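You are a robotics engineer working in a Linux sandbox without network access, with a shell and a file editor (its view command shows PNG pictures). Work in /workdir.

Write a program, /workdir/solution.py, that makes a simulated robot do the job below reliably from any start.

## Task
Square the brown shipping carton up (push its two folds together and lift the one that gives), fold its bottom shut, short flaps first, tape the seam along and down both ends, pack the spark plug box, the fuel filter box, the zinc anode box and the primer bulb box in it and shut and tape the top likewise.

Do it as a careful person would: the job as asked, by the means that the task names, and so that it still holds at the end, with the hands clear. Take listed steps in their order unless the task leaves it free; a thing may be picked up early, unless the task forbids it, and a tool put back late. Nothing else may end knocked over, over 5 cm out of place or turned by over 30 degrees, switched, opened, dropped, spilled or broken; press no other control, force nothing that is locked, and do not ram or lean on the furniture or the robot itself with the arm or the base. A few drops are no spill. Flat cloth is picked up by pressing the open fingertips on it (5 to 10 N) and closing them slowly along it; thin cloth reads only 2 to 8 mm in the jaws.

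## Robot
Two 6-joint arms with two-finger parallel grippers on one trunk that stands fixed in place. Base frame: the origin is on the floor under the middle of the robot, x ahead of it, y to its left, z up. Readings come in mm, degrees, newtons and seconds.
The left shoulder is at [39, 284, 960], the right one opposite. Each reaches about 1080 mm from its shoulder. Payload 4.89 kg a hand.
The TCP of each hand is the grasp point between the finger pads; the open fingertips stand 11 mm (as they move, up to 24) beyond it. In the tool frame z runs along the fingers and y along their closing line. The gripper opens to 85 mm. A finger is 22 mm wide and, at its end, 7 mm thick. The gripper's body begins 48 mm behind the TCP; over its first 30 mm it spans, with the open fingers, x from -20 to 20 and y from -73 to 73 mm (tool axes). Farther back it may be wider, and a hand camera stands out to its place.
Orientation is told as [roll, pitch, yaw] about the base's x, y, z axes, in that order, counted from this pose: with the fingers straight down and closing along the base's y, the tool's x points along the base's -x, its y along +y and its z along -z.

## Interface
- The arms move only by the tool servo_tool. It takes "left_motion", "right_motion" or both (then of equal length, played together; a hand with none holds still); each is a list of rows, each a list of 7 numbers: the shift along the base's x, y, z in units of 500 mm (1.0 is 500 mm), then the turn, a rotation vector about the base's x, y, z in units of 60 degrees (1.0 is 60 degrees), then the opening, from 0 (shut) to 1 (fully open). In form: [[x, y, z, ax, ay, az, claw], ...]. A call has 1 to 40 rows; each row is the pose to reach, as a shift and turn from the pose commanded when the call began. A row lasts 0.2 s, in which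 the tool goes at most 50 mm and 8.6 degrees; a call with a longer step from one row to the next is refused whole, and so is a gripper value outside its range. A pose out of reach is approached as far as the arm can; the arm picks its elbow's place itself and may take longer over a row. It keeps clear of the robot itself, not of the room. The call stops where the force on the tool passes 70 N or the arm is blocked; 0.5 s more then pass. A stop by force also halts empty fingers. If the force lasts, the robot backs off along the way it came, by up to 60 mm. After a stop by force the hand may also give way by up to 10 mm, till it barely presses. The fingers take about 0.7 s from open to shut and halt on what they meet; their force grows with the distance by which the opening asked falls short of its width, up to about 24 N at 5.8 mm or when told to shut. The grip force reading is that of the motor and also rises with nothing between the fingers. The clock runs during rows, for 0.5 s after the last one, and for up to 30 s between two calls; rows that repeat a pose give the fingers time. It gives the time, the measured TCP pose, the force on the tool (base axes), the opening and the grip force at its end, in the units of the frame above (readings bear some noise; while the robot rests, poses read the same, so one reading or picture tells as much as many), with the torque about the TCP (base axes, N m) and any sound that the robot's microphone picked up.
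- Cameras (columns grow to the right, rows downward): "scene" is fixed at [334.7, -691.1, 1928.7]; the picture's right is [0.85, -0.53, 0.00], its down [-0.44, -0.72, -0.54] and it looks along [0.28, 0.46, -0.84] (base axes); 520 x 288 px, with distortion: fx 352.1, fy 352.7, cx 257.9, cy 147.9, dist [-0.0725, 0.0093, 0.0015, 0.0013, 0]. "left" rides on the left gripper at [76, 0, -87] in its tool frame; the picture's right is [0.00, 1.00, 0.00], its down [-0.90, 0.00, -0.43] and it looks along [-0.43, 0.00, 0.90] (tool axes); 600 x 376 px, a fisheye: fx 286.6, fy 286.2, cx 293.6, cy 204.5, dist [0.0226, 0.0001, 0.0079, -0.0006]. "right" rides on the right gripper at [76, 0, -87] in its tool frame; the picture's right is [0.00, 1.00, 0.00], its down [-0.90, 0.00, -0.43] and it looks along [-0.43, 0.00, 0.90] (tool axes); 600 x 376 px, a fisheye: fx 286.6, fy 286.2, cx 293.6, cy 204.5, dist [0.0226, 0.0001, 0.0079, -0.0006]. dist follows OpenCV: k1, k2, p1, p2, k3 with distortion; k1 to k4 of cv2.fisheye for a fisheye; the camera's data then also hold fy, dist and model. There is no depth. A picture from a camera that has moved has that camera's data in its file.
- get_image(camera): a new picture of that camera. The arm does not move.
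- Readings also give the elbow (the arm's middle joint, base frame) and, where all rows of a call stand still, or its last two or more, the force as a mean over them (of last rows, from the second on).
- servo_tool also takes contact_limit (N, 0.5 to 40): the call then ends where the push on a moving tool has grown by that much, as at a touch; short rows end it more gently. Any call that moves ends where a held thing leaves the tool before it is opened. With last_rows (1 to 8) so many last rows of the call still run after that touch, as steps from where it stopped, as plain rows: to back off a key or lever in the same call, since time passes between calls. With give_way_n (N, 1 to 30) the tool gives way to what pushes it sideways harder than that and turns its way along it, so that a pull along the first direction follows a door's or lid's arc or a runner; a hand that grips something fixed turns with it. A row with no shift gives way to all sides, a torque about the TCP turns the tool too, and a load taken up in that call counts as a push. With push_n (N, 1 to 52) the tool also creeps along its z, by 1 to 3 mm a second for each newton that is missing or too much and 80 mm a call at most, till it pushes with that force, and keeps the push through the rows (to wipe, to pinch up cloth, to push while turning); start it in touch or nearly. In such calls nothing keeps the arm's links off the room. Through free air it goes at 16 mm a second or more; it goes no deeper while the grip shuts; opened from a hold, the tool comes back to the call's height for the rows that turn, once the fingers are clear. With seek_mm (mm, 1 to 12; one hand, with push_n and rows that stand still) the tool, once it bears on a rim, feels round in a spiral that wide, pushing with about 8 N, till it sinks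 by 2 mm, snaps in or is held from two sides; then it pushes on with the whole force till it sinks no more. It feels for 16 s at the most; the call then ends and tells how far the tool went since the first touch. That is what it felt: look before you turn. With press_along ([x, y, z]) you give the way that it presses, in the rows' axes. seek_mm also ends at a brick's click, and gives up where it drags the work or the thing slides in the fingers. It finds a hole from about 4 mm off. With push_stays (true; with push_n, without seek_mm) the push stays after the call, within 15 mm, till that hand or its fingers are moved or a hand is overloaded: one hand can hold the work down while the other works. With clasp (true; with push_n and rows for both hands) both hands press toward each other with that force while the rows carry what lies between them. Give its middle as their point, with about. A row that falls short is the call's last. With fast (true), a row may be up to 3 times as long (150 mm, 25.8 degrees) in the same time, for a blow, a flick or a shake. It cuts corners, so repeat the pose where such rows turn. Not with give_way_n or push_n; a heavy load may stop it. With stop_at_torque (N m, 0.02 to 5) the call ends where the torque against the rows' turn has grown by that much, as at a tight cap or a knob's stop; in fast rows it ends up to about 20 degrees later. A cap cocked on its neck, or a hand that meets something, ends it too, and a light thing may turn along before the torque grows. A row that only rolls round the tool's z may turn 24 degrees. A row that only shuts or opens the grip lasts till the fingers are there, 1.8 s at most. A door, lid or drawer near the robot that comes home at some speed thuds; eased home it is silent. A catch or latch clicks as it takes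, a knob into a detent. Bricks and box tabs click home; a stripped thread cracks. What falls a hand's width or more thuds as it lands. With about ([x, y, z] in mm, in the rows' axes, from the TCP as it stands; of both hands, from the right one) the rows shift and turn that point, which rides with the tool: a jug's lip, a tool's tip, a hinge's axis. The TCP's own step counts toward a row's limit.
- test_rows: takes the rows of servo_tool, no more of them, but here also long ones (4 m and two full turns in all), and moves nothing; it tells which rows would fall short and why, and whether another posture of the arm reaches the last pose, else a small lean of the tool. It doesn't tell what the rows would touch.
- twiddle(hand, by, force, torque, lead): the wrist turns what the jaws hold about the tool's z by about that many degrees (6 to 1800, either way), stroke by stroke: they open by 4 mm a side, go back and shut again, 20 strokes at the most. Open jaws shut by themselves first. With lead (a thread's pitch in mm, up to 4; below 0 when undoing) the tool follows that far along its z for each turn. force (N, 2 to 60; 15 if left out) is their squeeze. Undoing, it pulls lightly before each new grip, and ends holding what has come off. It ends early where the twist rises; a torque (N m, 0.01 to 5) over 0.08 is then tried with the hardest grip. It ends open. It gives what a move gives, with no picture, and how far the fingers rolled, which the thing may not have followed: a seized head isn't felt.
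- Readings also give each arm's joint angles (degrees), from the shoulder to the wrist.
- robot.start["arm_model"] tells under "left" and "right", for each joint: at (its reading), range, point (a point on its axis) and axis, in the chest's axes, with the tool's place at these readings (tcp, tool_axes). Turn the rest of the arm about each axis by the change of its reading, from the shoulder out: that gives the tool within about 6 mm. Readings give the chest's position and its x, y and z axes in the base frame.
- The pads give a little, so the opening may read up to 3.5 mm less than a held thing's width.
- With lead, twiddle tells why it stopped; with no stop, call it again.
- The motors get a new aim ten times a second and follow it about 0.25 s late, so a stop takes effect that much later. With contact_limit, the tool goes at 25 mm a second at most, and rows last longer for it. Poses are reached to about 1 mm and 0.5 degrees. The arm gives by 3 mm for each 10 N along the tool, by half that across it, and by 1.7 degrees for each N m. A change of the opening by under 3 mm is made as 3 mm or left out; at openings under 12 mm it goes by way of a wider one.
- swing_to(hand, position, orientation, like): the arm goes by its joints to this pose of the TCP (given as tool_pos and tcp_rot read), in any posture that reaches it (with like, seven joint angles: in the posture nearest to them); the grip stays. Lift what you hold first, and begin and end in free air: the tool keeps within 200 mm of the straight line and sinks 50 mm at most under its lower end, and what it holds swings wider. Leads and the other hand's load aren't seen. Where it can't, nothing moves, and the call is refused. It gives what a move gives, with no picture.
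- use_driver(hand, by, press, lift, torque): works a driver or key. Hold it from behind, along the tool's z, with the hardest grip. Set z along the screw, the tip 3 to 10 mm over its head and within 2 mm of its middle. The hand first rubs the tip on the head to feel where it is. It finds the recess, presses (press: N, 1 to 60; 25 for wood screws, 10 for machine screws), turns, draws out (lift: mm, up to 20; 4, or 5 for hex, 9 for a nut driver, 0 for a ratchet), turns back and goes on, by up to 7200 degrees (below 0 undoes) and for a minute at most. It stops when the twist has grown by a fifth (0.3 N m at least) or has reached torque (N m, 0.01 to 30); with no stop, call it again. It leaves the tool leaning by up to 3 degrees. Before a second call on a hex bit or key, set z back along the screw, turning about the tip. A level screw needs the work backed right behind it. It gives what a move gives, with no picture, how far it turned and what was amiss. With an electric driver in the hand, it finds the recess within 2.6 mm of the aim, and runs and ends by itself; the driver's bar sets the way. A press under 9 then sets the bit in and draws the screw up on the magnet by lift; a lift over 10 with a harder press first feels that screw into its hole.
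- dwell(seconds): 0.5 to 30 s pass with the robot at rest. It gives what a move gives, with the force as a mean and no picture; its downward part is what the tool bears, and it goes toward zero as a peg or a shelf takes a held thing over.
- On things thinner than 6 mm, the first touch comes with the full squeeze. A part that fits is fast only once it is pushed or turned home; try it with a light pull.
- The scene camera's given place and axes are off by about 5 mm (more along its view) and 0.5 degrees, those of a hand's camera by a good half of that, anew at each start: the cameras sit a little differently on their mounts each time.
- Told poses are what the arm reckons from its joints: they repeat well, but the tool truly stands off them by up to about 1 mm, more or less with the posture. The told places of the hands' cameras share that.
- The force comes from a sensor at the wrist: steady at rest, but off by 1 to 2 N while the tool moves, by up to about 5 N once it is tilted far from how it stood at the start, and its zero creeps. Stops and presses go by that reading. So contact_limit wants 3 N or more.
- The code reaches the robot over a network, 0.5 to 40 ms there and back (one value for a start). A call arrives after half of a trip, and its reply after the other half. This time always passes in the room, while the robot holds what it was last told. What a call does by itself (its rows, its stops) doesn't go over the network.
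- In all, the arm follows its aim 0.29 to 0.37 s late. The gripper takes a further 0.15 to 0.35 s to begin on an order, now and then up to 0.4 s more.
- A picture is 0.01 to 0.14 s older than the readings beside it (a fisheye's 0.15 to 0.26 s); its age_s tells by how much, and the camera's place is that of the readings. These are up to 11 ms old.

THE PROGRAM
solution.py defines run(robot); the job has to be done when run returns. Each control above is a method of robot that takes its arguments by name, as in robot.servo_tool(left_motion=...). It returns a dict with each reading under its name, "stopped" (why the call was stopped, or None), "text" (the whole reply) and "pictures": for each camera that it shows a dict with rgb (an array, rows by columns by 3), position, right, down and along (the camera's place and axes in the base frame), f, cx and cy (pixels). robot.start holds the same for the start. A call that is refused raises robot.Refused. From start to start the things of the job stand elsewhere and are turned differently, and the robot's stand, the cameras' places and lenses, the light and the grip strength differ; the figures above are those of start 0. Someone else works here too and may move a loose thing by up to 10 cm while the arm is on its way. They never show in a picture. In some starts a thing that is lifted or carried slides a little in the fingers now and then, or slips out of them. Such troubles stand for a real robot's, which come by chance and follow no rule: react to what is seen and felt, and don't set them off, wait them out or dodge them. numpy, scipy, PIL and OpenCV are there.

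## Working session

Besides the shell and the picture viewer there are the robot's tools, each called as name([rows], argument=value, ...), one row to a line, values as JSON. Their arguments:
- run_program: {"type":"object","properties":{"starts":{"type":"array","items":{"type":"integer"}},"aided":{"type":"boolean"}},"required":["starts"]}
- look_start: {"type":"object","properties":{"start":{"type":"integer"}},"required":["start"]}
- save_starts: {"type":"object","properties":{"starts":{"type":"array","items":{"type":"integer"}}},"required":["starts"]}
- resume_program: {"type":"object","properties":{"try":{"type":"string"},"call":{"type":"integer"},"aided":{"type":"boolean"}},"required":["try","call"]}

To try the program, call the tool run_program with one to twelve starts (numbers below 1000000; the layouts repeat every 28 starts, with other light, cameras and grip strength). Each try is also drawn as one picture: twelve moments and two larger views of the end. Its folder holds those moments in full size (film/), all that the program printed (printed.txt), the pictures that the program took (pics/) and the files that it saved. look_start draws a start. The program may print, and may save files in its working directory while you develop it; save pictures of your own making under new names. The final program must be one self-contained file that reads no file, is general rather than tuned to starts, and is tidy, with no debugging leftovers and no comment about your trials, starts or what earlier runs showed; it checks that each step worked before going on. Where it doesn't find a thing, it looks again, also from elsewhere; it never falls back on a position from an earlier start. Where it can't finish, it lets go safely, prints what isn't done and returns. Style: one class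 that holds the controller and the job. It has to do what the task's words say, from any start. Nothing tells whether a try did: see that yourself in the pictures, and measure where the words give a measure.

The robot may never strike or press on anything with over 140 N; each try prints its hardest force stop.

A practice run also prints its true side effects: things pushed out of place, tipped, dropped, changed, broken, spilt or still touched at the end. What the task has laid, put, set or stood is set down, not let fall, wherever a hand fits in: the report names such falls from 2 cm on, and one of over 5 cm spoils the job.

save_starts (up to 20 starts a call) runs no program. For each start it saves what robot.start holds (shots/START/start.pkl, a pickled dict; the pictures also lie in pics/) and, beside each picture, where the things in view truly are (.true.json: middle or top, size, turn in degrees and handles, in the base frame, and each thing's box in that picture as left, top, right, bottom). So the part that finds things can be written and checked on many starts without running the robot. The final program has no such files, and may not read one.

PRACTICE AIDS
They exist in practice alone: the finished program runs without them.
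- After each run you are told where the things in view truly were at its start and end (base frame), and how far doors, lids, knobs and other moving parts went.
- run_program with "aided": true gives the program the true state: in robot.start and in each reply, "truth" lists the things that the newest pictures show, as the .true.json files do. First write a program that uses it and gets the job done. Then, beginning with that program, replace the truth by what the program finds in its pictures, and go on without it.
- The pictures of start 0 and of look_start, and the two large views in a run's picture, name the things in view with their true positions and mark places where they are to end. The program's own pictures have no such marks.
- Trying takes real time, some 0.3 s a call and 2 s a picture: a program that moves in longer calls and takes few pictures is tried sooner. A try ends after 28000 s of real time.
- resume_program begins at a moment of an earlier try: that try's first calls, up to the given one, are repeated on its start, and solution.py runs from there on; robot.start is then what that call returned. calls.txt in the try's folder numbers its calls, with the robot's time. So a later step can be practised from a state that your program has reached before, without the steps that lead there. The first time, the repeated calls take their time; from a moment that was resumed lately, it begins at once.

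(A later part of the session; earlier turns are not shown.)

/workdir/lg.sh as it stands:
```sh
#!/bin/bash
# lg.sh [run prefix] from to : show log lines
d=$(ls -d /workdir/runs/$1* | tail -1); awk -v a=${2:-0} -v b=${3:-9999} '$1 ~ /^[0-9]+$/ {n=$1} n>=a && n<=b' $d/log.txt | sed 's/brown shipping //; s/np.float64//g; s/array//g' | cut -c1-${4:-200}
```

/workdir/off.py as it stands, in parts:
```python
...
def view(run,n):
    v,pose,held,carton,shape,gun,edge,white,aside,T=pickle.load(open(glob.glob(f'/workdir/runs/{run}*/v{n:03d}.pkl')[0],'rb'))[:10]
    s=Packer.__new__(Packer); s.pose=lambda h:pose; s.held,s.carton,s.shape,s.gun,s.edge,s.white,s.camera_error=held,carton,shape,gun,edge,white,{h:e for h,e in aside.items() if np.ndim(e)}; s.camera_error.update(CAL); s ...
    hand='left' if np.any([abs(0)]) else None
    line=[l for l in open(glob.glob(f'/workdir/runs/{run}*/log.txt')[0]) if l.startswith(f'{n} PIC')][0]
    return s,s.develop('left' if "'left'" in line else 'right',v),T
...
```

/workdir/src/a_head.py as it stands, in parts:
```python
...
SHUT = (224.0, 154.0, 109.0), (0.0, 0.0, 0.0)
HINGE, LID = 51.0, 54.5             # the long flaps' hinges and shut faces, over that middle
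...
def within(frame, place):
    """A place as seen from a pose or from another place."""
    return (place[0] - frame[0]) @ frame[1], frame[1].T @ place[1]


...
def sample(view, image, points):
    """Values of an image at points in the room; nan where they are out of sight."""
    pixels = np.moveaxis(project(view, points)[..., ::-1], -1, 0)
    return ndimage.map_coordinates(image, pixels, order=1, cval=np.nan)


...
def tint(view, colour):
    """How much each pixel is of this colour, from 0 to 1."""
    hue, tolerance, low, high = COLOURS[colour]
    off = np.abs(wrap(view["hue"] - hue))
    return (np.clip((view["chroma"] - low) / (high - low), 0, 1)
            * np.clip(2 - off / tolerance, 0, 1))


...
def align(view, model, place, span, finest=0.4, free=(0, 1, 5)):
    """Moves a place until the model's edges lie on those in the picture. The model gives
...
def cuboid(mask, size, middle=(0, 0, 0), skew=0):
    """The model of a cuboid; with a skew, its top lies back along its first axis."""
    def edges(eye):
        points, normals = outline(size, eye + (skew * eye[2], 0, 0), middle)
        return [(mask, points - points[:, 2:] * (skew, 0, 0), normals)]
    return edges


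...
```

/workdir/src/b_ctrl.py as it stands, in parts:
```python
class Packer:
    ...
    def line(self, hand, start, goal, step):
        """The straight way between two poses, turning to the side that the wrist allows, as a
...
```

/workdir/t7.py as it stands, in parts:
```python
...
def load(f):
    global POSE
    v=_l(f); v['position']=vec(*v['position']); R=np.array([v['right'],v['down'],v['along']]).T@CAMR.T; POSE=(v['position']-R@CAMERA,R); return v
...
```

```bash
cd /workdir && cat tile.py | head -20; P=runs/038_start20/pics; python3 tile.py o.png 3 1 $P/225_left.png $P/230_right.png $P/233_right.png $P/432_left.png $P/436_right.png $P/325_right.png; ./lg.sh 038 218 373 175 | grep -v "PIC\|^   " | sed 's/ | [-0-9,]* [-0-9.]* [0-9]* / /' | cut -c1-150 | sed -n '1,14p;50,150p'
```

```text
import cv2,sys,numpy as np
# usage: tile.py out cols scale files...
out,cols,sc=sys.argv[1],int(sys.argv[2]),float(sys.argv[3])
ims=[]
for f in sys.argv[4:]:
    im=cv2.imread(f)
    if im is None: print('missing',f); continue
    im=cv2.resize(im,None,fx=sc,fy=sc,interpolation=cv2.INTER_CUBIC if sc>1 else cv2.INTER_AREA)
    cv2.putText(im,f.split('/')[-1][:-4],(3,14),0,0.5,(0,0,0),3);cv2.putText(im,f.split('/')[-1][:-4],(3,14),0,0.5,(0,255,255),1)
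    ims.append(im)
H=max(i.shape[0] for i in ims);W=max(i.shape[1] for i in ims)
ims=[cv2.copyMakeBorder(i,0,H-i.shape[0],0,W-i.shape[1],0) for i in ims]
while len(ims)%cols: ims.append(ims[0]*0)
cv2.imwrite(out,np.vstack([np.hstack(ims[i:i+cols]) for i in range(0,len(ims),cols)]))
== step 12 call 218 t 514.8
-- pack the spark plug box
219 t518 pack:717>travel:399 L 628,400,1184 F 0.6,0.3,-0.3 g85 R 628,-400,1185 F -0.4,0.3,-0.5 g85 W89 B90,90,90,90 T1,1,1,0  
220 t520 pick_box:678>travel:399 L 639,297,880 F 0.1,0.3,0.0 g66 R 628,-400,1185 F -0.7,-0.6,-0.5 g85 W89 B90,90,90,90 T1,1,1,0  
222 t521 pack:719>pick_box:685 L 638,299,813 F 0.2,-0.2,0.3 g66 R 628,-400,1185 F -0.9,-0.2,-0.4 g85 W89 B90,90,90,90 T1,1,1,0  
223 t524 pack:719>pick_box:686 L 639,299,767 F 0.4,0.1,0.3 g66 R 628,-400,1185 F -1.0,0.0,-0.7 g85 W89 B90,90,90,90 T1,1,1,0  
224 t526 pick_box:691>grip:380 L 639,299,768 F 0.2,0.2,0.1 g50 R 628,-400,1185 F -0.6,-0.1,-0.6 g85 W89 B90,90,90,90 T1,1,1,0  
225 t528 pack:719>pick_box:698 L 638,299,829 F 0.3,0.1,-1.7 g50 R 628,-400,1185 F -1.0,-0.3,-0.5 g85 W89 B90,90,90,90 T1,1,1,0  
226 t531 go:1203>pack:732 L 725,-103,969 F 0.0,0.3,-1.3 g50 R 628,-400,1185 F -0.6,-0.4,-0.1 g85 W89 B90,90,90,90 T1,1,1,0  
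227 t539 go:1203>pack:733 L 724,-104,786 F 0.0,0.2,-1.1 g50 R 628,-400,1185 F -0.7,-0.6,-0.2 g85 W89 B90,90,90,90 T1,1,1,0  
228 t541 set_down:709>lower:384 L 725,-103,782 F 0.2,0.4,0.6 g50 R 628,-400,1185 F -0.5,-0.5,-0.1 g85 W89 B90,90,90,90 T1,1,1,0  STOP stopped in row 4
229 t542 set_down:712>grip:380 L 725,-104,782 F 0.1,0.2,0.2 g59 R 628,-400,1185 F -0.8,-0.3,-0.3 g85 W89 B90,90,90,90 T1,1,1,0  
230 t544 go:1203>pack:739 L 725,-103,970 F 0.0,-0.3,-0.5 g59 R 628,-400,1185 F -0.5,-0.3,-0.3 g85 W89 B90,90,90,90 T1,1,1,0  
231 t546 go:1203>pack:740 L 666,-24,1040 F 0.1,-0.2,-0.2 g59 R 628,-400,1185 F -0.5,-0.5,-0.3 g85 W89 B90,90,90,90 T1,1,1,0  
267 t630 pack:719>pick_box:685 L 772,344,828 F 0.0,0.2,0.3 g61 R 627,-400,1185 F -0.1,-0.6,-0.2 g85 W89 B90,90,90,90 T1,1,1,0  
268 t634 pack:719>pick_box:686 L 771,344,777 F 0.3,0.0,0.3 g61 R 627,-400,1185 F -0.4,-0.4,-0.5 g85 W89 B90,90,90,90 T1,1,1,0  
269 t636 pick_box:691>grip:380 L 771,344,777 F 0.1,0.3,0.3 g44 R 627,-400,1185 F -0.4,-0.4,-0.4 g85 W89 B90,90,90,90 T1,1,1,0  
270 t638 pack:719>pick_box:698 L 772,344,839 F 0.2,0.2,-1.3 g44 R 627,-400,1185 F -0.6,-0.3,-0.4 g85 W89 B90,90,90,90 T1,1,1,0  
271 t641 go:1203>pack:732 L 724,-103,970 F 0.2,0.5,-0.9 g44 R 627,-400,1185 F -0.5,-0.4,-0.1 g85 W89 B90,90,90,90 T1,1,1,0  
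272 t648 go:1203>pack:733 L 724,-103,824 F 0.4,0.3,-0.6 g44 R 628,-400,1185 F -0.5,-0.4,-0.3 g85 W89 B90,90,90,90 T1,1,1,0  
273 t650 set_down:709>lower:384 L 725,-103,813 F 0.3,-0.1,0.2 g44 R 628,-400,1185 F -0.4,-0.2,-0.2 g85 W89 B90,90,90,90 T1,1,1,0  STOP stopped in row 
274 t651 set_down:712>grip:380 L 725,-103,813 F 0.1,0.3,0.1 g54 R 628,-400,1185 F -0.3,-0.5,-0.4 g85 W89 B90,90,90,90 T1,1,1,0  
275 t653 go:1203>pack:739 L 724,-103,969 F 0.4,0.5,-0.7 g54 R 628,-400,1185 F -0.4,-0.3,-0.1 g85 W89 B90,90,90,90 T1,1,1,0  
276 t654 go:1203>pack:740 L 664,-22,1039 F 0.5,0.4,-0.2 g54 R 628,-400,1185 F -0.2,-0.2,-0.2 g85 W89 B90,90,90,90 T1,1,1,0  
== step 16 call 276 t 654.5
-- turn the carton for taping
277 t658 locate_carton:818>travel:399 L 627,400,1184 F 0.4,1.1,-0.6 g85 R 641,-140,1185 F 0.0,0.0,-0.8 g85 W89 B90,90,90,90 T1,1,1,0  
279 t663 carry:857>travel:399 L 621,20,966 F 1.7,0.4,-0.5 g55 R 620,-300,966 F -0.9,-0.7,-2.0 g55 W89 B90,90,90,90 T1,1,1,0  
280 t670 go:1203>carry:858 L 720,19,826 F 1.3,0.5,-0.5 g55 R 721,-300,826 F -2.0,-1.0,-1.6 g55 W89 B90,90,90,90 T1,1,1,0  
281 t672 carry:861>sweep:839 L 722,-6,826 F 1.8,14.2,0.2 g56 R 720,-274,826 F -2.6,-15.3,-2.1 g56 W89 B90,90,90,90 T1,1,1,0  
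282 t675 carry:865>sweep:839 L 628,-23,834 F -8.2,14.8,-3.4 g56 R 817,-213,836 F 10.2,-14.0,-4.4 g56 W89 B90,90,90,90 T1,1,1,0  
283 t677 carry:868>lower:384 L 628,-23,826 F 0.7,5.1,-0.9 g56 R 817,-214,827 F 2.2,-2.9,-2.5 g55 W89 B90,90,90,90 T1,1,1,0  STOP stopped in row 6 (lef
284 t680 carry:870>sweep:839 L 539,-76,966 F 1.8,2.8,-1.8 g55 R 763,-300,966 F 0.7,-1.6,-1.7 g55 W89 B90,90,90,90 T1,1,1,0  
285 t685 locate_carton:818>travel:399 L 628,400,1184 F 0.3,0.7,-0.8 g85 R 642,-115,1185 F -0.7,-0.1,0.0 g85 W89 B90,90,90,90 T1,1,1,0  
== step 17 call 286 t 685.3
-- fold the top shut
287 t689 fold_shut:910>travel:399 L 619,-6,973 F 1.6,1.4,-0.6 g42 R 779,-170,966 F -0.3,0.0,0.4 g85 W89 B90,90,90,90 T1,1,1,0  
288 t690 go:1203>fold_shut:912 L 619,-6,908 F 1.2,1.4,-0.9 g42 R 779,-169,902 F -0.9,0.3,0.4 g85 W89 B90,90,90,90 T1,1,1,0  
289 t694 go:1203>fold_shut:914 L 667,-55,872 F 0.2,4.4,3.8 g43 R 736,-126,861 F -1.2,-1.0,3.8 g86 W89 B90,90,90,90 T78,78,1,0  
290 t695 go:1203>fold_shut:917 L 667,-54,873 F -1.0,5.0,6.2 g43 R 723,-112,861 F 4.5,-5.6,2.2 g85 W89 B90,90,90,90 T76,83,1,0  
291 t696 go:1203>fold_shut:918 L 667,-55,870 F 1.3,1.5,0.6 g43 R 722,-112,852 F 2.8,-4.5,5.5 g84 W89 B90,90,90,90 T83,91,1,0  
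292 t698 go:1203>fold_shut:920 L 674,46,955 F 1.7,1.1,-0.8 g42 R 722,-111,851 F 0.9,-4.3,5.3 g85 W89 B90,90,90,90 T84,91,1,0  
293 t700 go:1203>fold_shut:921 L 713,7,904 F 1.4,1.4,-0.9 g42 R 722,-111,851 F 2.2,-2.5,4.5 g85 W89 B90,90,90,90 T84,91,1,0  
294 t702 fold_shut:922>grip:380 L 714,8,903 F 1.5,4.5,-1.0 g4 R 722,-111,851 F 1.6,-3.4,4.8 g85 W89 B90,90,90,90 T84,91,1,0  
295 t704 go:1203>fold_shut:925 L 684,-21,887 F 0.6,6.6,1.1 g4 R 722,-112,849 F 2.2,-4.0,0.1 g85 W90 B90,90,90,90 T86,92,44,0  
296 t706 go:1203>fold_shut:926 L 684,-21,886 F 1.4,5.9,1.1 g4 R 718,-114,932 F 0.3,-0.6,0.2 g85 W90 B90,90,90,90 T86,86,44,0  
297 t707 go:1203>fold_shut:927 L 677,-29,875 F 0.7,3.8,-0.2 g4 R 717,-114,932 F 0.0,0.2,0.0 g85 W90 B90,90,90,90 T88,88,58,0  
298 t708 go:1203>fold_shut:928 L 677,-29,874 F 1.5,1.9,0.8 g4 R 768,-92,928 F -0.3,-0.4,-0.2 g85 W90 B90,90,90,90 T88,88,59,0  
299 t709 go:1203>fold_shut:929 L 677,-29,874 F 1.7,3.0,-0.2 g4 R 768,-93,884 F 0.1,-0.1,0.1 g85 W90 B90,90,90,90 T88,88,59,0  
300 t711 go:1203>fold_shut:930 L 612,-20,899 F 1.8,3.4,-1.9 g26 R 769,-92,886 F 3.0,1.0,2.7 g85 W90 B90,90,90,90 T87,87,54,0  
301 t713 go:1203>fold_shut:931 L 612,-20,900 F 1.8,3.6,-1.8 g26 R 762,-98,863 F -2.4,-1.5,7.1 g86 W90 B90,90,90,90 T89,89,80,0  
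302 t714 fold_shut:932>press:393 L 612,-20,900 F 1.7,3.4,-1.9 g26 R 762,-99,860 F -2.4,-1.5,5.7 g85 W90 B90,90,90,90 T89,89,85,0  
303 t715 fold_shut:932>press:393 L 612,-20,900 F 1.8,3.3,-1.5 g26 R 762,-98,855 F -2.1,-2.3,7.8 g86 W90 B90,90,90,90 T90,90,90,0  
304 t716 fold_shut:932>press:393 L 612,-20,900 F 1.9,3.6,-1.9 g26 R 762,-98,855 F -2.8,-1.3,13.7 g86 W90 B90,90,90,90 T90,90,90,0  
305 t717 fold_shut:932>press:393 L 612,-20,900 F 1.7,3.4,-1.9 g26 R 762,-98,855 F -3.7,-1.6,17.5 g86 W90 B90,90,90,90 T90,90,90,0  
306 t720 go:1203>fold_shut:934 L 566,-44,928 F 1.2,1.6,-1.4 g50 R 762,-99,854 F -3.2,-0.3,17.2 g86 W90 B90,90,90,90 T90,90,90,0  
307 t724 go:1203>fold_shut:937 L 670,-62,880 F 2.9,0.4,5.2 g51 R 762,-98,854 F -2.6,-0.8,17.1 g86 W90 B90,90,90,90 T90,90,90,76  
308 t726 go:1203>fold_shut:938 L 671,-61,871 F 1.9,1.1,4.5 g51 R 762,-98,854 F -2.5,-0.9,17.2 g86 W90 B90,90,90,90 T90,90,90,85  
309 t728 go:1203>fold_shut:939 L 671,-61,872 F 2.2,0.5,6.7 g50 R 762,-98,897 F 0.1,0.0,-0.5 g85 W90 B90,90,90,90 T89,89,86,85  
310 t729 fold_shut:940>press:393 L 671,-61,871 F 2.4,1.2,8.3 g50 R 762,-98,897 F 0.0,-0.2,-0.5 g85 W90 B90,90,90,90 T90,90,87,86  
311 t730 fold_shut:940>press:393 L 671,-61,869 F 0.3,2.7,8.4 g50 R 762,-98,897 F 0.1,-0.1,-0.5 g85 W90 B90,90,90,90 T90,90,89,88  
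312 t731 fold_shut:940>press:393 L 671,-61,868 F 0.2,2.9,8.5 g50 R 762,-98,897 F 0.2,-0.2,-0.5 g85 W90 B90,90,90,90 T90,90,90,89  
313 t732 fold_shut:940>press:393 L 671,-61,868 F 2.2,1.8,9.6 g50 R 762,-98,897 F -0.3,0.0,-0.5 g85 W90 B90,90,90,90 T90,90,90,90  
314 t733 fold_shut:940>press:393 L 671,-61,868 F 2.2,1.8,11.3 g50 R 762,-98,897 F -0.1,-0.1,-0.3 g85 W90 B90,90,90,90 T90,90,90,90  
315 t735 go:1203>fold_shut:942 L 671,-61,868 F 2.2,2.1,11.4 g50 R 638,-210,1185 F -0.6,0.5,0.0 g85 W90 B90,90,90,90 T90,90,90,90  
== step 18 call 316 t 735.2
-- take the gun
317 t741 pick_gun:960>travel:399 L 671,-61,868 F 2.4,1.5,11.1 g50 R 741,-481,900 F -1.8,0.6,-1.5 g51 W90 B90,90,90,90 T90,90,90,90  
319 t743 go:1203>pick_gun:964 L 671,-61,868 F 1.8,1.8,11.5 g50 R 740,-478,819 F -1.4,0.4,-1.3 g51 W90 B90,90,90,90 T90,90,90,90  
320 t745 go:1203>pick_gun:965 L 671,-61,868 F 2.2,1.9,11.5 g50 R 740,-478,769 F -1.7,0.1,-1.4 g51 W90 B90,90,90,90 T90,90,90,90  
321 t748 pick_gun:967>grip:380 L 671,-61,868 F 2.1,1.7,11.4 g50 R 741,-479,770 F -1.2,0.4,-1.3 g22 W90 B90,90,90,90 T90,90,90,90  
322 t749 go:1203>pick_gun:971 L 671,-61,868 F 2.6,1.7,11.3 g50 R 740,-478,850 F -2.0,0.4,-5.5 g22 W90 B90,90,90,90 T90,90,90,90  
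323 t753 go:1203>pick_gun:972 L 671,-61,868 F 1.8,2.0,11.4 g50 R 599,-500,1090 F 0.1,0.3,-3.9 g22 W90 B90,90,90,90 T90,90,90,90  
== step 19 call 323 t 753.0
-- tape the top
324 t760 go:1203>tape:1043 L 671,-61,868 F 2.3,1.8,11.2 g50 R 600,-499,1089 F -0.1,0.1,-4.5 g22 W90 B90,90,90,90 T90,90,90,90  
325 t764 go:1203>tape:1046 L 671,-61,868 F 2.6,2.1,11.3 g50 R 599,-500,1090 F -1.8,1.0,-6.1 g22 W90 B90,90,90,90 T90,90,90,90  
326 t766 go:1203>tape:1046 L 671,-61,868 F 2.0,1.9,11.4 g50 R 599,-500,1090 F -1.2,0.6,-6.2 g22 W90 B90,90,90,90 T90,90,90,90  
327 t768 go:1203>tape:1046 L 671,-61,868 F 2.1,1.8,11.2 g50 R 599,-499,1090 F -1.9,-0.5,-6.2 g22 W90 B90,90,90,90 T90,90,90,90  
328 t770 go:1203>tape:1046 L 671,-61,868 F 1.9,2.2,11.1 g50 R 599,-500,1090 F -1.2,-0.9,-6.1 g22 W90 B90,90,90,90 T90,90,90,90  
329 t772 go:1203>tape:1048 L 671,-61,868 F 1.7,1.3,11.3 g50 R 886,-280,1037 F -1.6,-1.6,-6.4 g22 W90 B90,90,90,90 T90,90,90,90  
331 t774 go:1203>tape:1052 L 671,-61,868 F 1.7,1.9,11.4 g50 R 886,-281,964 F -1.2,-0.6,-5.4 g22 W90 B90,90,90,90 T90,90,90,90  
332 t776 roll_on:1024>roll:1018 L 671,-61,868 F 1.7,2.4,11.5 g50 R 870,-264,967 F 4.8,-5.9,-6.2 g22 W90 B90,90,90,90 T90,90,90,90 heard: rip 
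333 t777 roll_on:1024>roll:1018 L 671,-61,868 F 1.8,2.3,11.3 g50 R 872,-267,967 F 1.1,-3.5,-6.1 g22 W90 B90,90,90,90 T90,90,90,90  
334 t779 roll_on:1024>roll:1018 L 671,-61,868 F 1.8,2.3,11.5 g50 R 872,-266,996 F 1.7,-4.1,-6.8 g22 W90 B90,90,90,90 T90,90,90,90 heard: snap, rip 
335 t781 roll_on:1024>roll:1018 L 671,-61,868 F 1.7,2.6,11.5 g50 R 872,-266,1016 F 2.4,-3.9,-6.3 g22 W90 B90,90,90,90 T90,90,90,90 heard: rip 
336 t783 roll_on:1024>roll:1018 L 671,-61,868 F 2.1,2.2,11.3 g50 R 867,-261,1038 F -0.9,-1.1,-5.7 g22 W90 B90,90,90,90 T90,90,90,90  
337 t785 roll_on:1024>roll:1018 L 671,-61,868 F 2.0,2.2,11.4 g50 R 867,-260,1036 F -0.9,-1.1,-5.8 g22 W90 B90,90,90,90 T90,90,90,90  
338 t786 roll_on:1024>roll:1018 L 671,-61,868 F 1.8,2.3,11.4 g50 R 867,-261,1033 F -1.0,-1.3,-5.5 g22 W90 B90,90,90,90 T90,90,90,90  
339 t787 roll_on:1024>roll:1018 L 671,-61,868 F 1.9,2.2,11.4 g50 R 867,-261,1031 F -1.5,-1.4,-5.7 g22 W90 B90,90,90,90 T90,90,90,90  
340 t788 roll_on:1024>roll:1018 L 671,-61,867 F 1.8,2.1,10.7 g50 R 867,-262,1030 F -0.1,-2.5,-2.9 g22 W90 B90,90,90,90 T90,90,90,90  
342 t791 roll_on:1024>roll:1018 L 671,-61,867 F 2.4,2.1,10.6 g50 R 828,-222,1039 F -1.3,-0.8,-2.1 g22 W90 B90,90,90,90 T90,90,90,90 heard: rip, rip 
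344 t794 roll_on:1024>roll:1018 L 671,-61,867 F 2.6,2.1,10.5 g50 R 782,-175,1048 F -1.4,-1.1,-1.2 g22 W90 B90,90,90,90 T90,90,90,90 heard: rip 
346 t796 roll_on:1024>roll:1018 L 671,-61,867 F 2.3,2.1,10.6 g50 R 736,-128,1054 F -1.1,-1.1,-1.0 g22 W90 B90,90,90,90 T90,90,90,90 heard: rip 
347 t800 tape:1060>hold_aside:1003 L 734,-28,878 F 0.7,-0.3,0.3 g0 R 737,-128,1054 F -1.5,-0.6,-1.9 g22 W90 B90,90,90,90 T90,90,90,90  
348 t802 tape:1060>hold_aside:1006 L 734,-27,869 F 1.2,-0.2,1.4 g0 R 737,-128,1054 F -1.4,-0.7,-1.8 g22 W90 B90,90,90,90 T90,90,90,90  
349 t803 hold_aside:1007>press:393 L 734,-27,868 F -0.4,-0.2,8.2 g0 R 736,-128,1054 F -1.5,-0.7,-1.7 g22 W90 B90,90,90,90 T90,90,90,90  
350 t804 hold_aside:1007>press:393 L 734,-27,868 F -1.4,-0.1,12.3 g0 R 736,-128,1054 F -1.4,-0.7,-2.4 g22 W90 B90,90,90,90 T90,90,90,90  
351 t805 hold_aside:1007>press:393 L 734,-27,868 F -1.5,-0.3,12.8 g0 R 736,-128,1054 F -1.2,-0.6,-2.4 g22 W90 B90,90,90,90 T90,90,90,90  
352 t808 roll_on:1024>roll:1018 L 734,-27,868 F -1.4,-0.3,12.5 g0 R 666,-56,1054 F -2.2,-0.6,0.8 g22 W90 B90,90,90,90 T90,90,90,90 heard: rip 
353 t809 roll_on:1024>roll:1018 L 734,-27,868 F -1.1,-0.4,12.5 g0 R 666,-56,1054 F -1.9,-0.7,0.8 g22 W90 B90,90,90,90 T90,90,90,90  
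354 t811 roll_on:1024>roll:1018 L 734,-27,868 F -1.2,-0.3,12.7 g0 R 666,-56,1054 F -1.7,-0.5,-1.9 g22 W90 B90,90,90,90 T90,90,90,90  
355 t813 roll_on:1024>roll:1018 L 734,-27,868 F -1.0,-0.1,12.6 g0 R 598,13,1029 F -1.5,-0.2,-1.7 g22 W90 B90,90,90,90 T90,90,90,90 heard: rip 
356 t815 roll_on:1024>roll:1018 L 734,-27,868 F -1.6,0.0,14.4 g0 R 540,72,981 F -2.2,0.2,0.1 g22 W90 B90,90,90,90 T90,90,90,90 heard: rip 
357 t818 roll_on:1024>roll:1018 L 734,-27,868 F -1.9,0.0,14.6 g0 R 524,90,975 F -1.7,0.5,-5.9 g22 W90 B90,90,90,90 T90,90,90,90  
358 t819 roll_on:1024>roll:1018 L 734,-27,868 F -1.8,0.0,14.6 g0 R 526,87,976 F -1.8,0.3,-6.3 g22 W90 B90,90,90,90 T90,90,90,90  
359 t820 roll_on:1024>roll:1018 L 734,-27,868 F -1.6,-0.3,14.4 g0 R 528,85,977 F -3.8,2.3,-3.9 g22 W90 B90,90,90,90 T90,90,90,90  
360 t821 roll_on:1024>roll:1018 L 734,-27,868 F -1.2,-0.5,14.4 g0 R 528,84,977 F -3.9,3.1,-2.3 g22 W90 B90,90,90,90 T90,90,90,90  
361 t824 roll_on:1024>roll:1018 L 736,-28,868 F 5.5,-4.4,11.8 g0 R 523,87,956 F -14.6,13.8,17.2 g25 W90 B90,90,90,90 T90,90,90,90  
362 t825 roll_on:1024>roll:1018 L 736,-28,868 F 4.3,-4.3,12.2 g0 R 522,90,953 F -7.3,6.9,10.8 g25 W90 B90,90,90,90 T90,90,90,90  
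363 t826 roll_on:1024>roll:1018 L 736,-28,868 F 3.0,-3.2,13.4 g0 R 523,90,946 F -1.5,0.0,-6.1 g22 W90 B90,90,90,90 T90,90,90,90  
364 t828 roll_on:1024>roll:1018 L 736,-28,868 F 2.8,-3.1,13.1 g0 R 526,87,946 F -1.6,0.5,-6.6 g22 W90 B90,90,90,90 T90,90,90,90  
365 t829 roll_on:1024>roll:1018 L 736,-28,868 F 2.8,-3.1,13.3 g0 R 528,85,945 F -1.5,0.1,-6.4 g22 W90 B90,90,90,90 T90,90,90,90  
366 t830 roll_on:1024>roll:1018 L 736,-28,868 F 2.7,-3.1,13.3 g0 R 530,83,946 F -2.2,1.6,-6.1 g22 W90 B90,90,90,90 T90,90,90,90  
367 t831 roll_on:1024>roll:1018 L 736,-28,868 F 3.0,-3.0,13.3 g0 R 531,82,945 F -4.8,3.4,-6.0 g22 W90 B90,90,90,90 T90,90,90,90 heard: rip 
```

View /workdir/o.png

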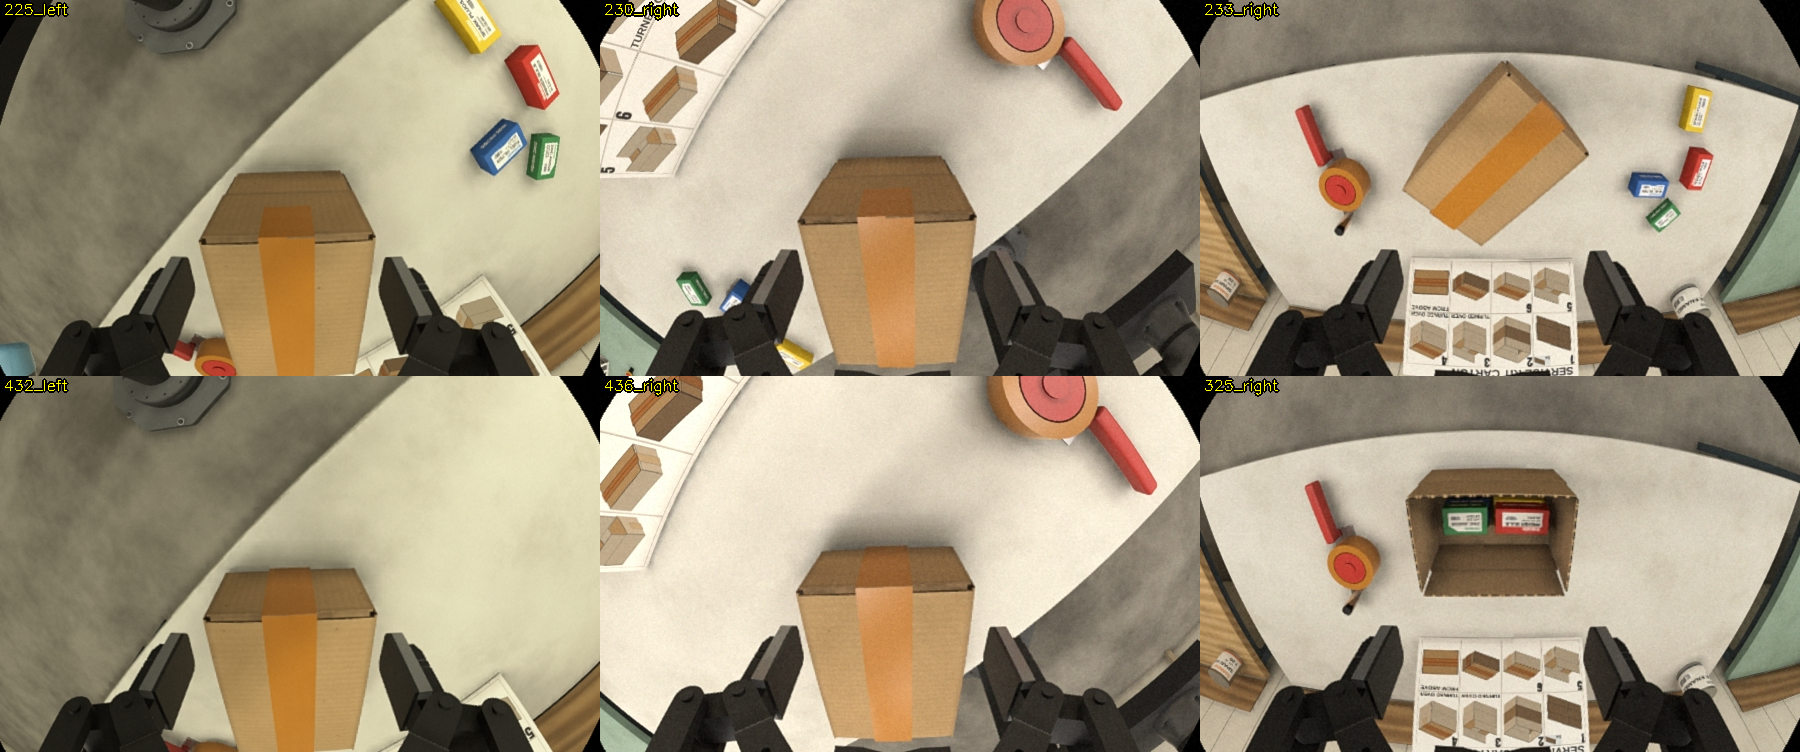

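```bash
cd /workdir && grep "PIC" runs/038_start20/log.txt | grep put_gun | cut -c1-60; cat > t19.py <<'E'
from off import *
import sys
run=sys.argv[1]; ims=[]
for n in map(int,sys.argv[2:]):
    s,v,T=view(run,n); c=s.carton
    p,f=align(v,cuboid(tint(v,'brown'),*s.shape),c,20); 
    side=np.sign((v['position']-c[0])@c[1][:,0]); print(n,f,within(c,p)[0],side)
    t=np.arange(-240,110,.5); vv=np.arange(-90,90,.5)
    lid=LID-(2 if s.shape==SHUT else 0)*2
    pts=np.stack(np.broadcast_arrays(side*(112+np.minimum(t,0))[:,None],vv[None],(lid-np.maximum(t,0))[:,None]),-1)
    W=p[0]+pts@p[1].T
    im=np.dstack([np.nan_to_num(sample(v,v['rgb'][...,k].astype(float),W)) for k in (2,1,0)]).astype(np.uint8)
    ch=np.nan_to_num(sample(v,v['chroma'],W)); hu=np.nan_to_num(sample(v,v['hue'],W))
    im2=np.dstack([np.clip(ch*200,0,255)]*3).astype(np.uint8)
    for z in range(0,110,10): cv2.line(im,(0,480+2*z),(20 if z%50 else 50,480+2*z),(0,255,0))
    ims.append(np.vstack([im,im2[380:]]))
    for tt in (-200,-150,-100,-50,-10,10,20,30,40,50,60,70,80):
        i=np.searchsorted(t,tt); print('%d: %.2f/%.2f h%.0f/%.0f'%(tt,np.median(ch[i,150:210]),np.median(ch[i,np.r_[60:110,250:300]]),np.median(hu[i,150:210]),np.median(hu[i,np.r_[60:110,250:300]])),end=' | ')
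    print()
cv2.imwrite('o.png',np.hstack(ims))
E
python3 t19.py 038 $(grep "PIC" runs/038_start20/log.txt | grep put_gun | cut -d' ' -f1)
```

```text
187 PIC ['left'] go:1203>put_gun_back:1193
191 PIC ['right'] go:1203>put_gun_back:1193
380 PIC ['left'] go:1203>put_gun_back:1193
384 PIC ['right'] go:1203>put_gun_back:1193
187 0.9393939393939394 [-9.8 -0.8  0. ] 1.0
-200: 0.98/0.38 h69/63 | -150: 1.03/0.39 h69/64 | -100: 1.07/0.39 h70/64 | -50: 1.07/0.40 h69/65 | -10: 1.05/0.39 h68/65 | 10: 0.93/0.38 h65/62 | 20: 0.93/0.44 h65/63 | 30: 0.91/0.44 h65/63 | 40: 0.92/0.45 h65/63 | 50: 0.87/0.45 h64/63 | 60: 0.89/0.44 h65/63 | 70: 0.58/0.44 h63/63 | 80: 0.44/0.44 h63/63 | 
191 0.923728813559322 [-4.5 -4.3  0. ] -1.0
-200: 0.66/0.38 h63/64 | -150: 0.56/0.39 h60/64 | -100: 0.62/0.39 h62/64 | -50: 0.73/0.39 h64/64 | -10: 0.58/0.38 h61/64 | 10: 0.75/0.42 h61/61 | 20: 0.75/0.47 h61/63 | 30: 0.76/0.47 h62/63 | 40: 0.75/0.48 h61/63 | 50: 0.72/0.48 h61/63 | 60: 0.75/0.48 h61/62 | 70: 0.55/0.48 h62/63 | 80: 0.48/0.48 h62/62 | 
380 0.9764705882352941 [-13.3  -2.3   0. ] 1.0
-200: 0.96/0.39 h68/64 | -150: 1.00/0.39 h69/64 | -100: 1.04/0.40 h69/65 | -50: 1.07/0.40 h69/64 | -10: 1.04/0.39 h68/64 | 10: 0.86/0.42 h64/63 | 20: 0.84/0.44 h64/63 | 30: 0.83/0.44 h64/63 | 40: 0.81/0.44 h63/63 | 50: 0.80/0.44 h64/63 | 60: 0.79/0.44 h63/63 | 70: 0.77/0.44 h63/63 | 80: 0.74/0.44 h62/63 | 
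384 0.8846153846153846 [-9.2 -4.8  0. ] -1.0
-200: 0.71/0.39 h64/64 | -150: 0.64/0.39 h61/64 | -100: 0.63/0.39 h62/64 | -50: 0.71/0.39 h63/64 | -10: 0.55/0.38 h60/64 | 10: 0.77/0.45 h62/61 | 20: 0.77/0.47 h61/63 | 30: 0.77/0.47 h62/62 | 40: 0.73/0.47 h61/63 | 50: 0.72/0.47 h61/63 | 60: 0.73/0.47 h61/62 | 70: 0.74/0.46 h61/62 | 80: 0.71/0.46 h61/62 | 
```

View /workdir/o.png

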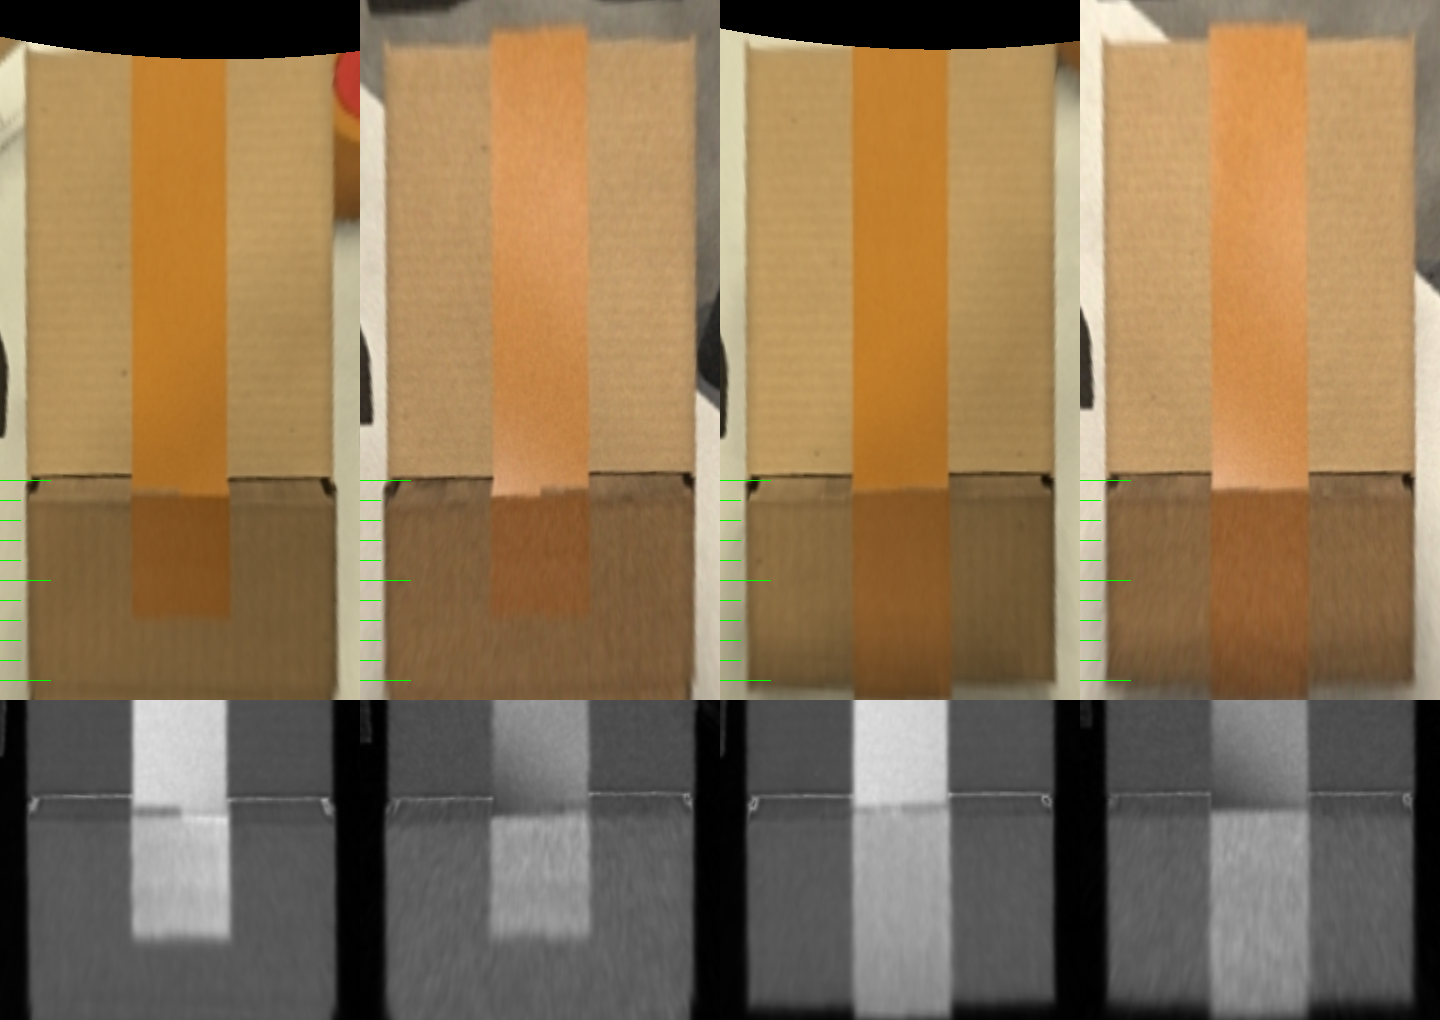

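```bash
cd /workdir && (./lg.sh 038 137 179 175; ./lg.sh 038 367 373 175) | grep -v "PIC\|^   " | sed 's/ | [-0-9,]* [-0-9.]* [0-9]* W.*T[-0-9,]* / /; s/go:1203>//; s/roll_on:1024>//' | cut -c1-130; python3 - <<'E'
import pickle
for k in (8,20):
    d=pickle.load(open(f'/workdir/runs/038_start20/state{k:02d}.pkl','rb'))[2]
    print(d['path_error'],d['unloaded'],d['carton'][0],d['bias'])
    for n,t in d['truth'].items():
        if 'carton' in n: print('  ',n[21:],t.get('centre'),t.get('size'))
E
```

```text
138 t316 tape:1052 L 674,-65,942 F 1.3,0.7,12.3 g50 R 889,-283,1034 F -0.8,-1.0,-6.4 g22  
139 t318 roll:1018 L 674,-65,942 F 1.5,2.3,11.7 g50 R 872,-266,1038 F 3.8,-5.7,-6.8 g22  
140 t320 roll:1018 L 674,-65,942 F 1.4,2.2,11.7 g50 R 874,-268,1067 F 1.4,-3.4,-7.2 g22 heard: rip 
141 t322 roll:1018 L 674,-65,942 F 1.2,2.8,11.8 g50 R 873,-267,1087 F 2.5,-4.4,-7.4 g22 heard: rip 
142 t324 roll:1018 L 674,-65,942 F 1.6,1.9,11.6 g50 R 867,-261,1109 F -1.0,-1.2,-6.6 g22  
143 t326 roll:1018 L 674,-65,942 F 1.4,2.0,11.6 g50 R 867,-261,1106 F -1.0,-1.5,-6.3 g22  
144 t327 roll:1018 L 674,-65,941 F 1.8,1.9,10.9 g50 R 867,-261,1105 F -0.3,-1.8,-3.0 g22  
146 t329 roll:1018 L 674,-65,941 F 1.7,1.6,11.3 g50 R 828,-222,1114 F -0.9,-1.2,-3.1 g22 heard: rip, rip 
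148 t332 roll:1018 L 674,-65,941 F 1.9,1.8,11.0 g50 R 782,-176,1123 F -1.3,-1.5,-3.8 g22  
150 t335 roll:1018 L 674,-65,941 F 1.8,1.8,11.0 g50 R 736,-130,1129 F -1.0,-1.0,-2.9 g22 heard: rip, rip 
151 t339 tape:1060>hold_aside:1003 L 735,-32,949 F 0.9,-0.7,0.6 g0 R 736,-131,1129 F -1.2,-0.8,-2.8 g22  
152 t340 tape:1060>hold_aside:1006 L 735,-32,942 F -0.1,-0.9,5.0 g0 R 736,-131,1129 F -1.2,-0.7,-2.7 g22  
153 t341 hold_aside:1007>press:393 L 735,-32,942 F -0.5,-0.7,10.6 g0 R 736,-131,1129 F -1.4,-0.6,-3.0 g22  
154 t342 hold_aside:1007>press:393 L 735,-32,942 F -0.5,-0.6,13.7 g0 R 736,-131,1129 F -1.1,-0.6,-3.4 g22  
155 t345 roll:1018 L 735,-31,942 F 0.2,-0.3,13.4 g0 R 664,-59,1128 F -1.3,-0.8,-1.1 g22 heard: rip 
156 t347 roll:1018 L 735,-31,942 F 0.4,-0.8,13.4 g0 R 595,10,1102 F -1.8,-0.4,-0.2 g22 heard: rip 
157 t348 roll:1018 L 735,-31,942 F 0.3,-0.2,13.5 g0 R 596,10,1103 F -1.3,-0.6,-3.3 g22  
158 t351 roll:1018 L 735,-31,942 F 0.4,-0.3,13.5 g0 R 537,68,1056 F -1.9,0.3,-1.1 g22 heard: rip 
159 t354 roll:1018 L 735,-31,942 F 0.5,-0.4,13.4 g0 R 522,85,1050 F -1.6,0.3,-7.4 g22  
160 t355 roll:1018 L 735,-31,942 F 0.1,-0.4,13.6 g0 R 523,83,1050 F -1.8,0.5,-6.9 g22  
161 t356 roll:1018 L 735,-31,942 F 0.5,-0.3,13.4 g0 R 524,81,1050 F -3.6,2.3,-3.0 g22  
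162 t358 roll:1018 L 736,-32,942 F 5.5,-4.5,11.5 g0 R 518,84,1030 F -14.6,13.6,17.5 g25  
163 t360 roll:1018 L 736,-33,942 F 4.1,-4.1,12.1 g0 R 517,87,1026 F -7.0,7.3,10.4 g25  
164 t362 roll:1018 L 736,-32,942 F 2.7,-2.9,13.3 g0 R 517,88,1020 F -1.6,0.5,-6.6 g22  
165 t363 roll:1018 L 736,-32,942 F 3.0,-2.9,13.3 g0 R 519,86,1020 F -1.4,0.2,-7.0 g22  
166 t364 roll:1018 L 736,-32,942 F 2.9,-2.5,13.4 g0 R 522,84,1020 F -1.5,0.4,-6.7 g22  
167 t366 roll:1018 L 736,-32,942 F 2.8,-2.7,13.2 g0 R 523,82,1020 F -2.1,0.6,-6.1 g22  
168 t367 roll:1018 L 736,-32,942 F 2.9,-2.7,13.3 g0 R 525,81,1020 F -1.9,0.3,-6.9 g22  
169 t368 roll:1018 L 736,-32,942 F 3.0,-3.1,13.2 g0 R 527,78,1020 F -2.2,0.8,-7.2 g22  
170 t369 roll:1018 L 736,-32,942 F 2.9,-2.8,13.0 g0 R 528,78,1021 F -3.8,2.3,-6.3 g22  
171 t371 roll:1018 L 736,-32,942 F 3.0,-3.0,13.1 g0 R 528,77,995 F -4.2,2.9,-5.9 g22 heard: rip 
172 t373 tape:1067>roll:1018 L 736,-32,942 F 3.1,-3.1,13.1 g0 R 536,68,1008 F -4.4,3.6,-7.0 g22  
173 t374 tape:1067>roll:1018 L 736,-32,942 F 3.0,-2.9,13.0 g0 R 546,59,1020 F -3.8,2.3,-6.8 g22  
174 t375 tape:1067>roll:1018 L 736,-32,942 F 2.8,-2.5,12.9 g0 R 556,49,1031 F -4.4,2.1,-6.3 g22  
175 t376 tape:1067>roll:1018 L 736,-32,942 F 3.7,-2.6,13.0 g0 R 566,39,1040 F -6.0,4.4,-6.0 g22 heard: snap 
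176 t379 tape:1070 L 736,-32,942 F 3.1,-2.2,13.2 g0 R 544,62,1029 F -1.4,-0.1,-6.5 g22  
177 t384 tape:1071 L 736,-32,942 F 2.6,-1.7,13.4 g0 R 740,-135,1197 F -1.9,-0.8,-6.3 g22  
178 t386 tape:1072 L 736,-32,942 F 1.8,-1.2,14.0 g0 R 600,-499,1090 F 0.1,0.4,-3.8 g22  
179 t391 tape:1073 L 628,400,1184 F 0.5,0.3,-0.6 g85 R 600,-499,1090 F 0.1,0.3,-4.6 g22  
== step 8 call 179 t 390.8
-- put the gun back
367 t831 roll:1018 L 736,-28,868 F 3.0,-3.0,13.3 g0 R 531,82,945 F -4.8,3.4,-6.0 g22 heard: rip 
368 t833 roll:1018 L 736,-28,868 F 2.9,-2.9,13.3 g0 R 531,82,921 F -3.5,2.9,-5.5 g22 heard: rip 
369 t834 tape:1067>roll:1018 L 736,-28,868 F 2.8,-2.7,13.2 g0 R 540,72,934 F -5.8,3.6,-5.9 g22 heard: snap, rip 
370 t837 tape:1070 L 736,-28,868 F 2.8,-2.9,13.2 g0 R 516,98,926 F -1.2,0.2,-6.7 g22  
371 t842 tape:1071 L 736,-28,868 F 2.0,-2.2,13.5 g0 R 739,-131,1125 F -1.8,-0.8,-5.9 g22 heard: snap 
372 t844 tape:1072 L 736,-28,868 F 1.9,-1.4,13.7 g0 R 599,-499,1090 F -0.4,0.4,-3.8 g22  
373 t849 tape:1073 L 628,400,1184 F 0.6,0.8,-1.3 g85 R 599,-500,1090 F 0.3,0.6,-3.9 g22  
== step 20 call 373 t 849.0
-- put the gun back
[-8.36657801  5.51258662] [array([-1.4, -0.2, -7.1]), array([-1.4,  0. , -7.1]), array([-1.2, -1.4, -6.8]), array([-0.9, -1.4, -6.8])] [ 718.3848457  -112.38945248  865.5       ] [1.45610891 0.35595045 0.        ]
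    [672.0, -172.0, 866.0] [220.0, 101.0, 4.0]
    inside None [208.0, 138.0]
    back bottom flap [752.0, -89.0, 917.0] None
    back wall [778.0, -60.0, 866.0] None
    front bottom flap [698.0, -144.0, 917.0] None
    left bottom flap [671.0, -67.0, 913.0] None
    back top flap [778.0, -60.0, 778.0] None
    left wall [643.0, -41.0, 866.0] None
    front top flap [665.0, -167.0, 778.0] None
    left top flap [643.0, -41.0, 781.0] None
    [1159.0, -120.0, 873.0] [420.0, 193.0, 265.0]
    right bottom flap [780.0, -165.0, 913.0] None
    right top flap [799.0, -193.0, 781.0] None
    right wall [808.0, -191.0, 866.0] None
[-12.7557404    2.32831346] [array([-1.8,  1. , -6.1]), array([-1.2,  0.6, -6.2]), array([-1.9, -0.5, -6.2]), array([-1.2, -0.9, -6.1])] [ 717.46930559 -108.09533308  794.5       ] [ 3.6532709  -1.02797485  0.        ]
    [781.0, -58.0, 792.0] [220.0, 101.0, 4.0]
    inside None [208.0, 138.0]
    back bottom flap [701.0, -142.0, 742.0] None
    back wall [675.0, -169.0, 792.0] None
    front bottom flap [754.0, -86.0, 742.0] None
    left bottom flap [675.0, -63.0, 745.0] None
    back top flap [701.0, -142.0, 843.0] None
    left wall [647.0, -37.0, 792.0] None
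    front top flap [754.0, -85.0, 843.0] None
    left top flap [675.0, -63.0, 839.0] None
    [1159.0, -120.0, 873.0] [420.0, 193.0, 265.0]
    right bottom flap [773.0, -163.0, 745.0] None
    right top flap [781.0, -164.0, 839.0] None
    right wall [800.0, -190.0, 792.0] None
```

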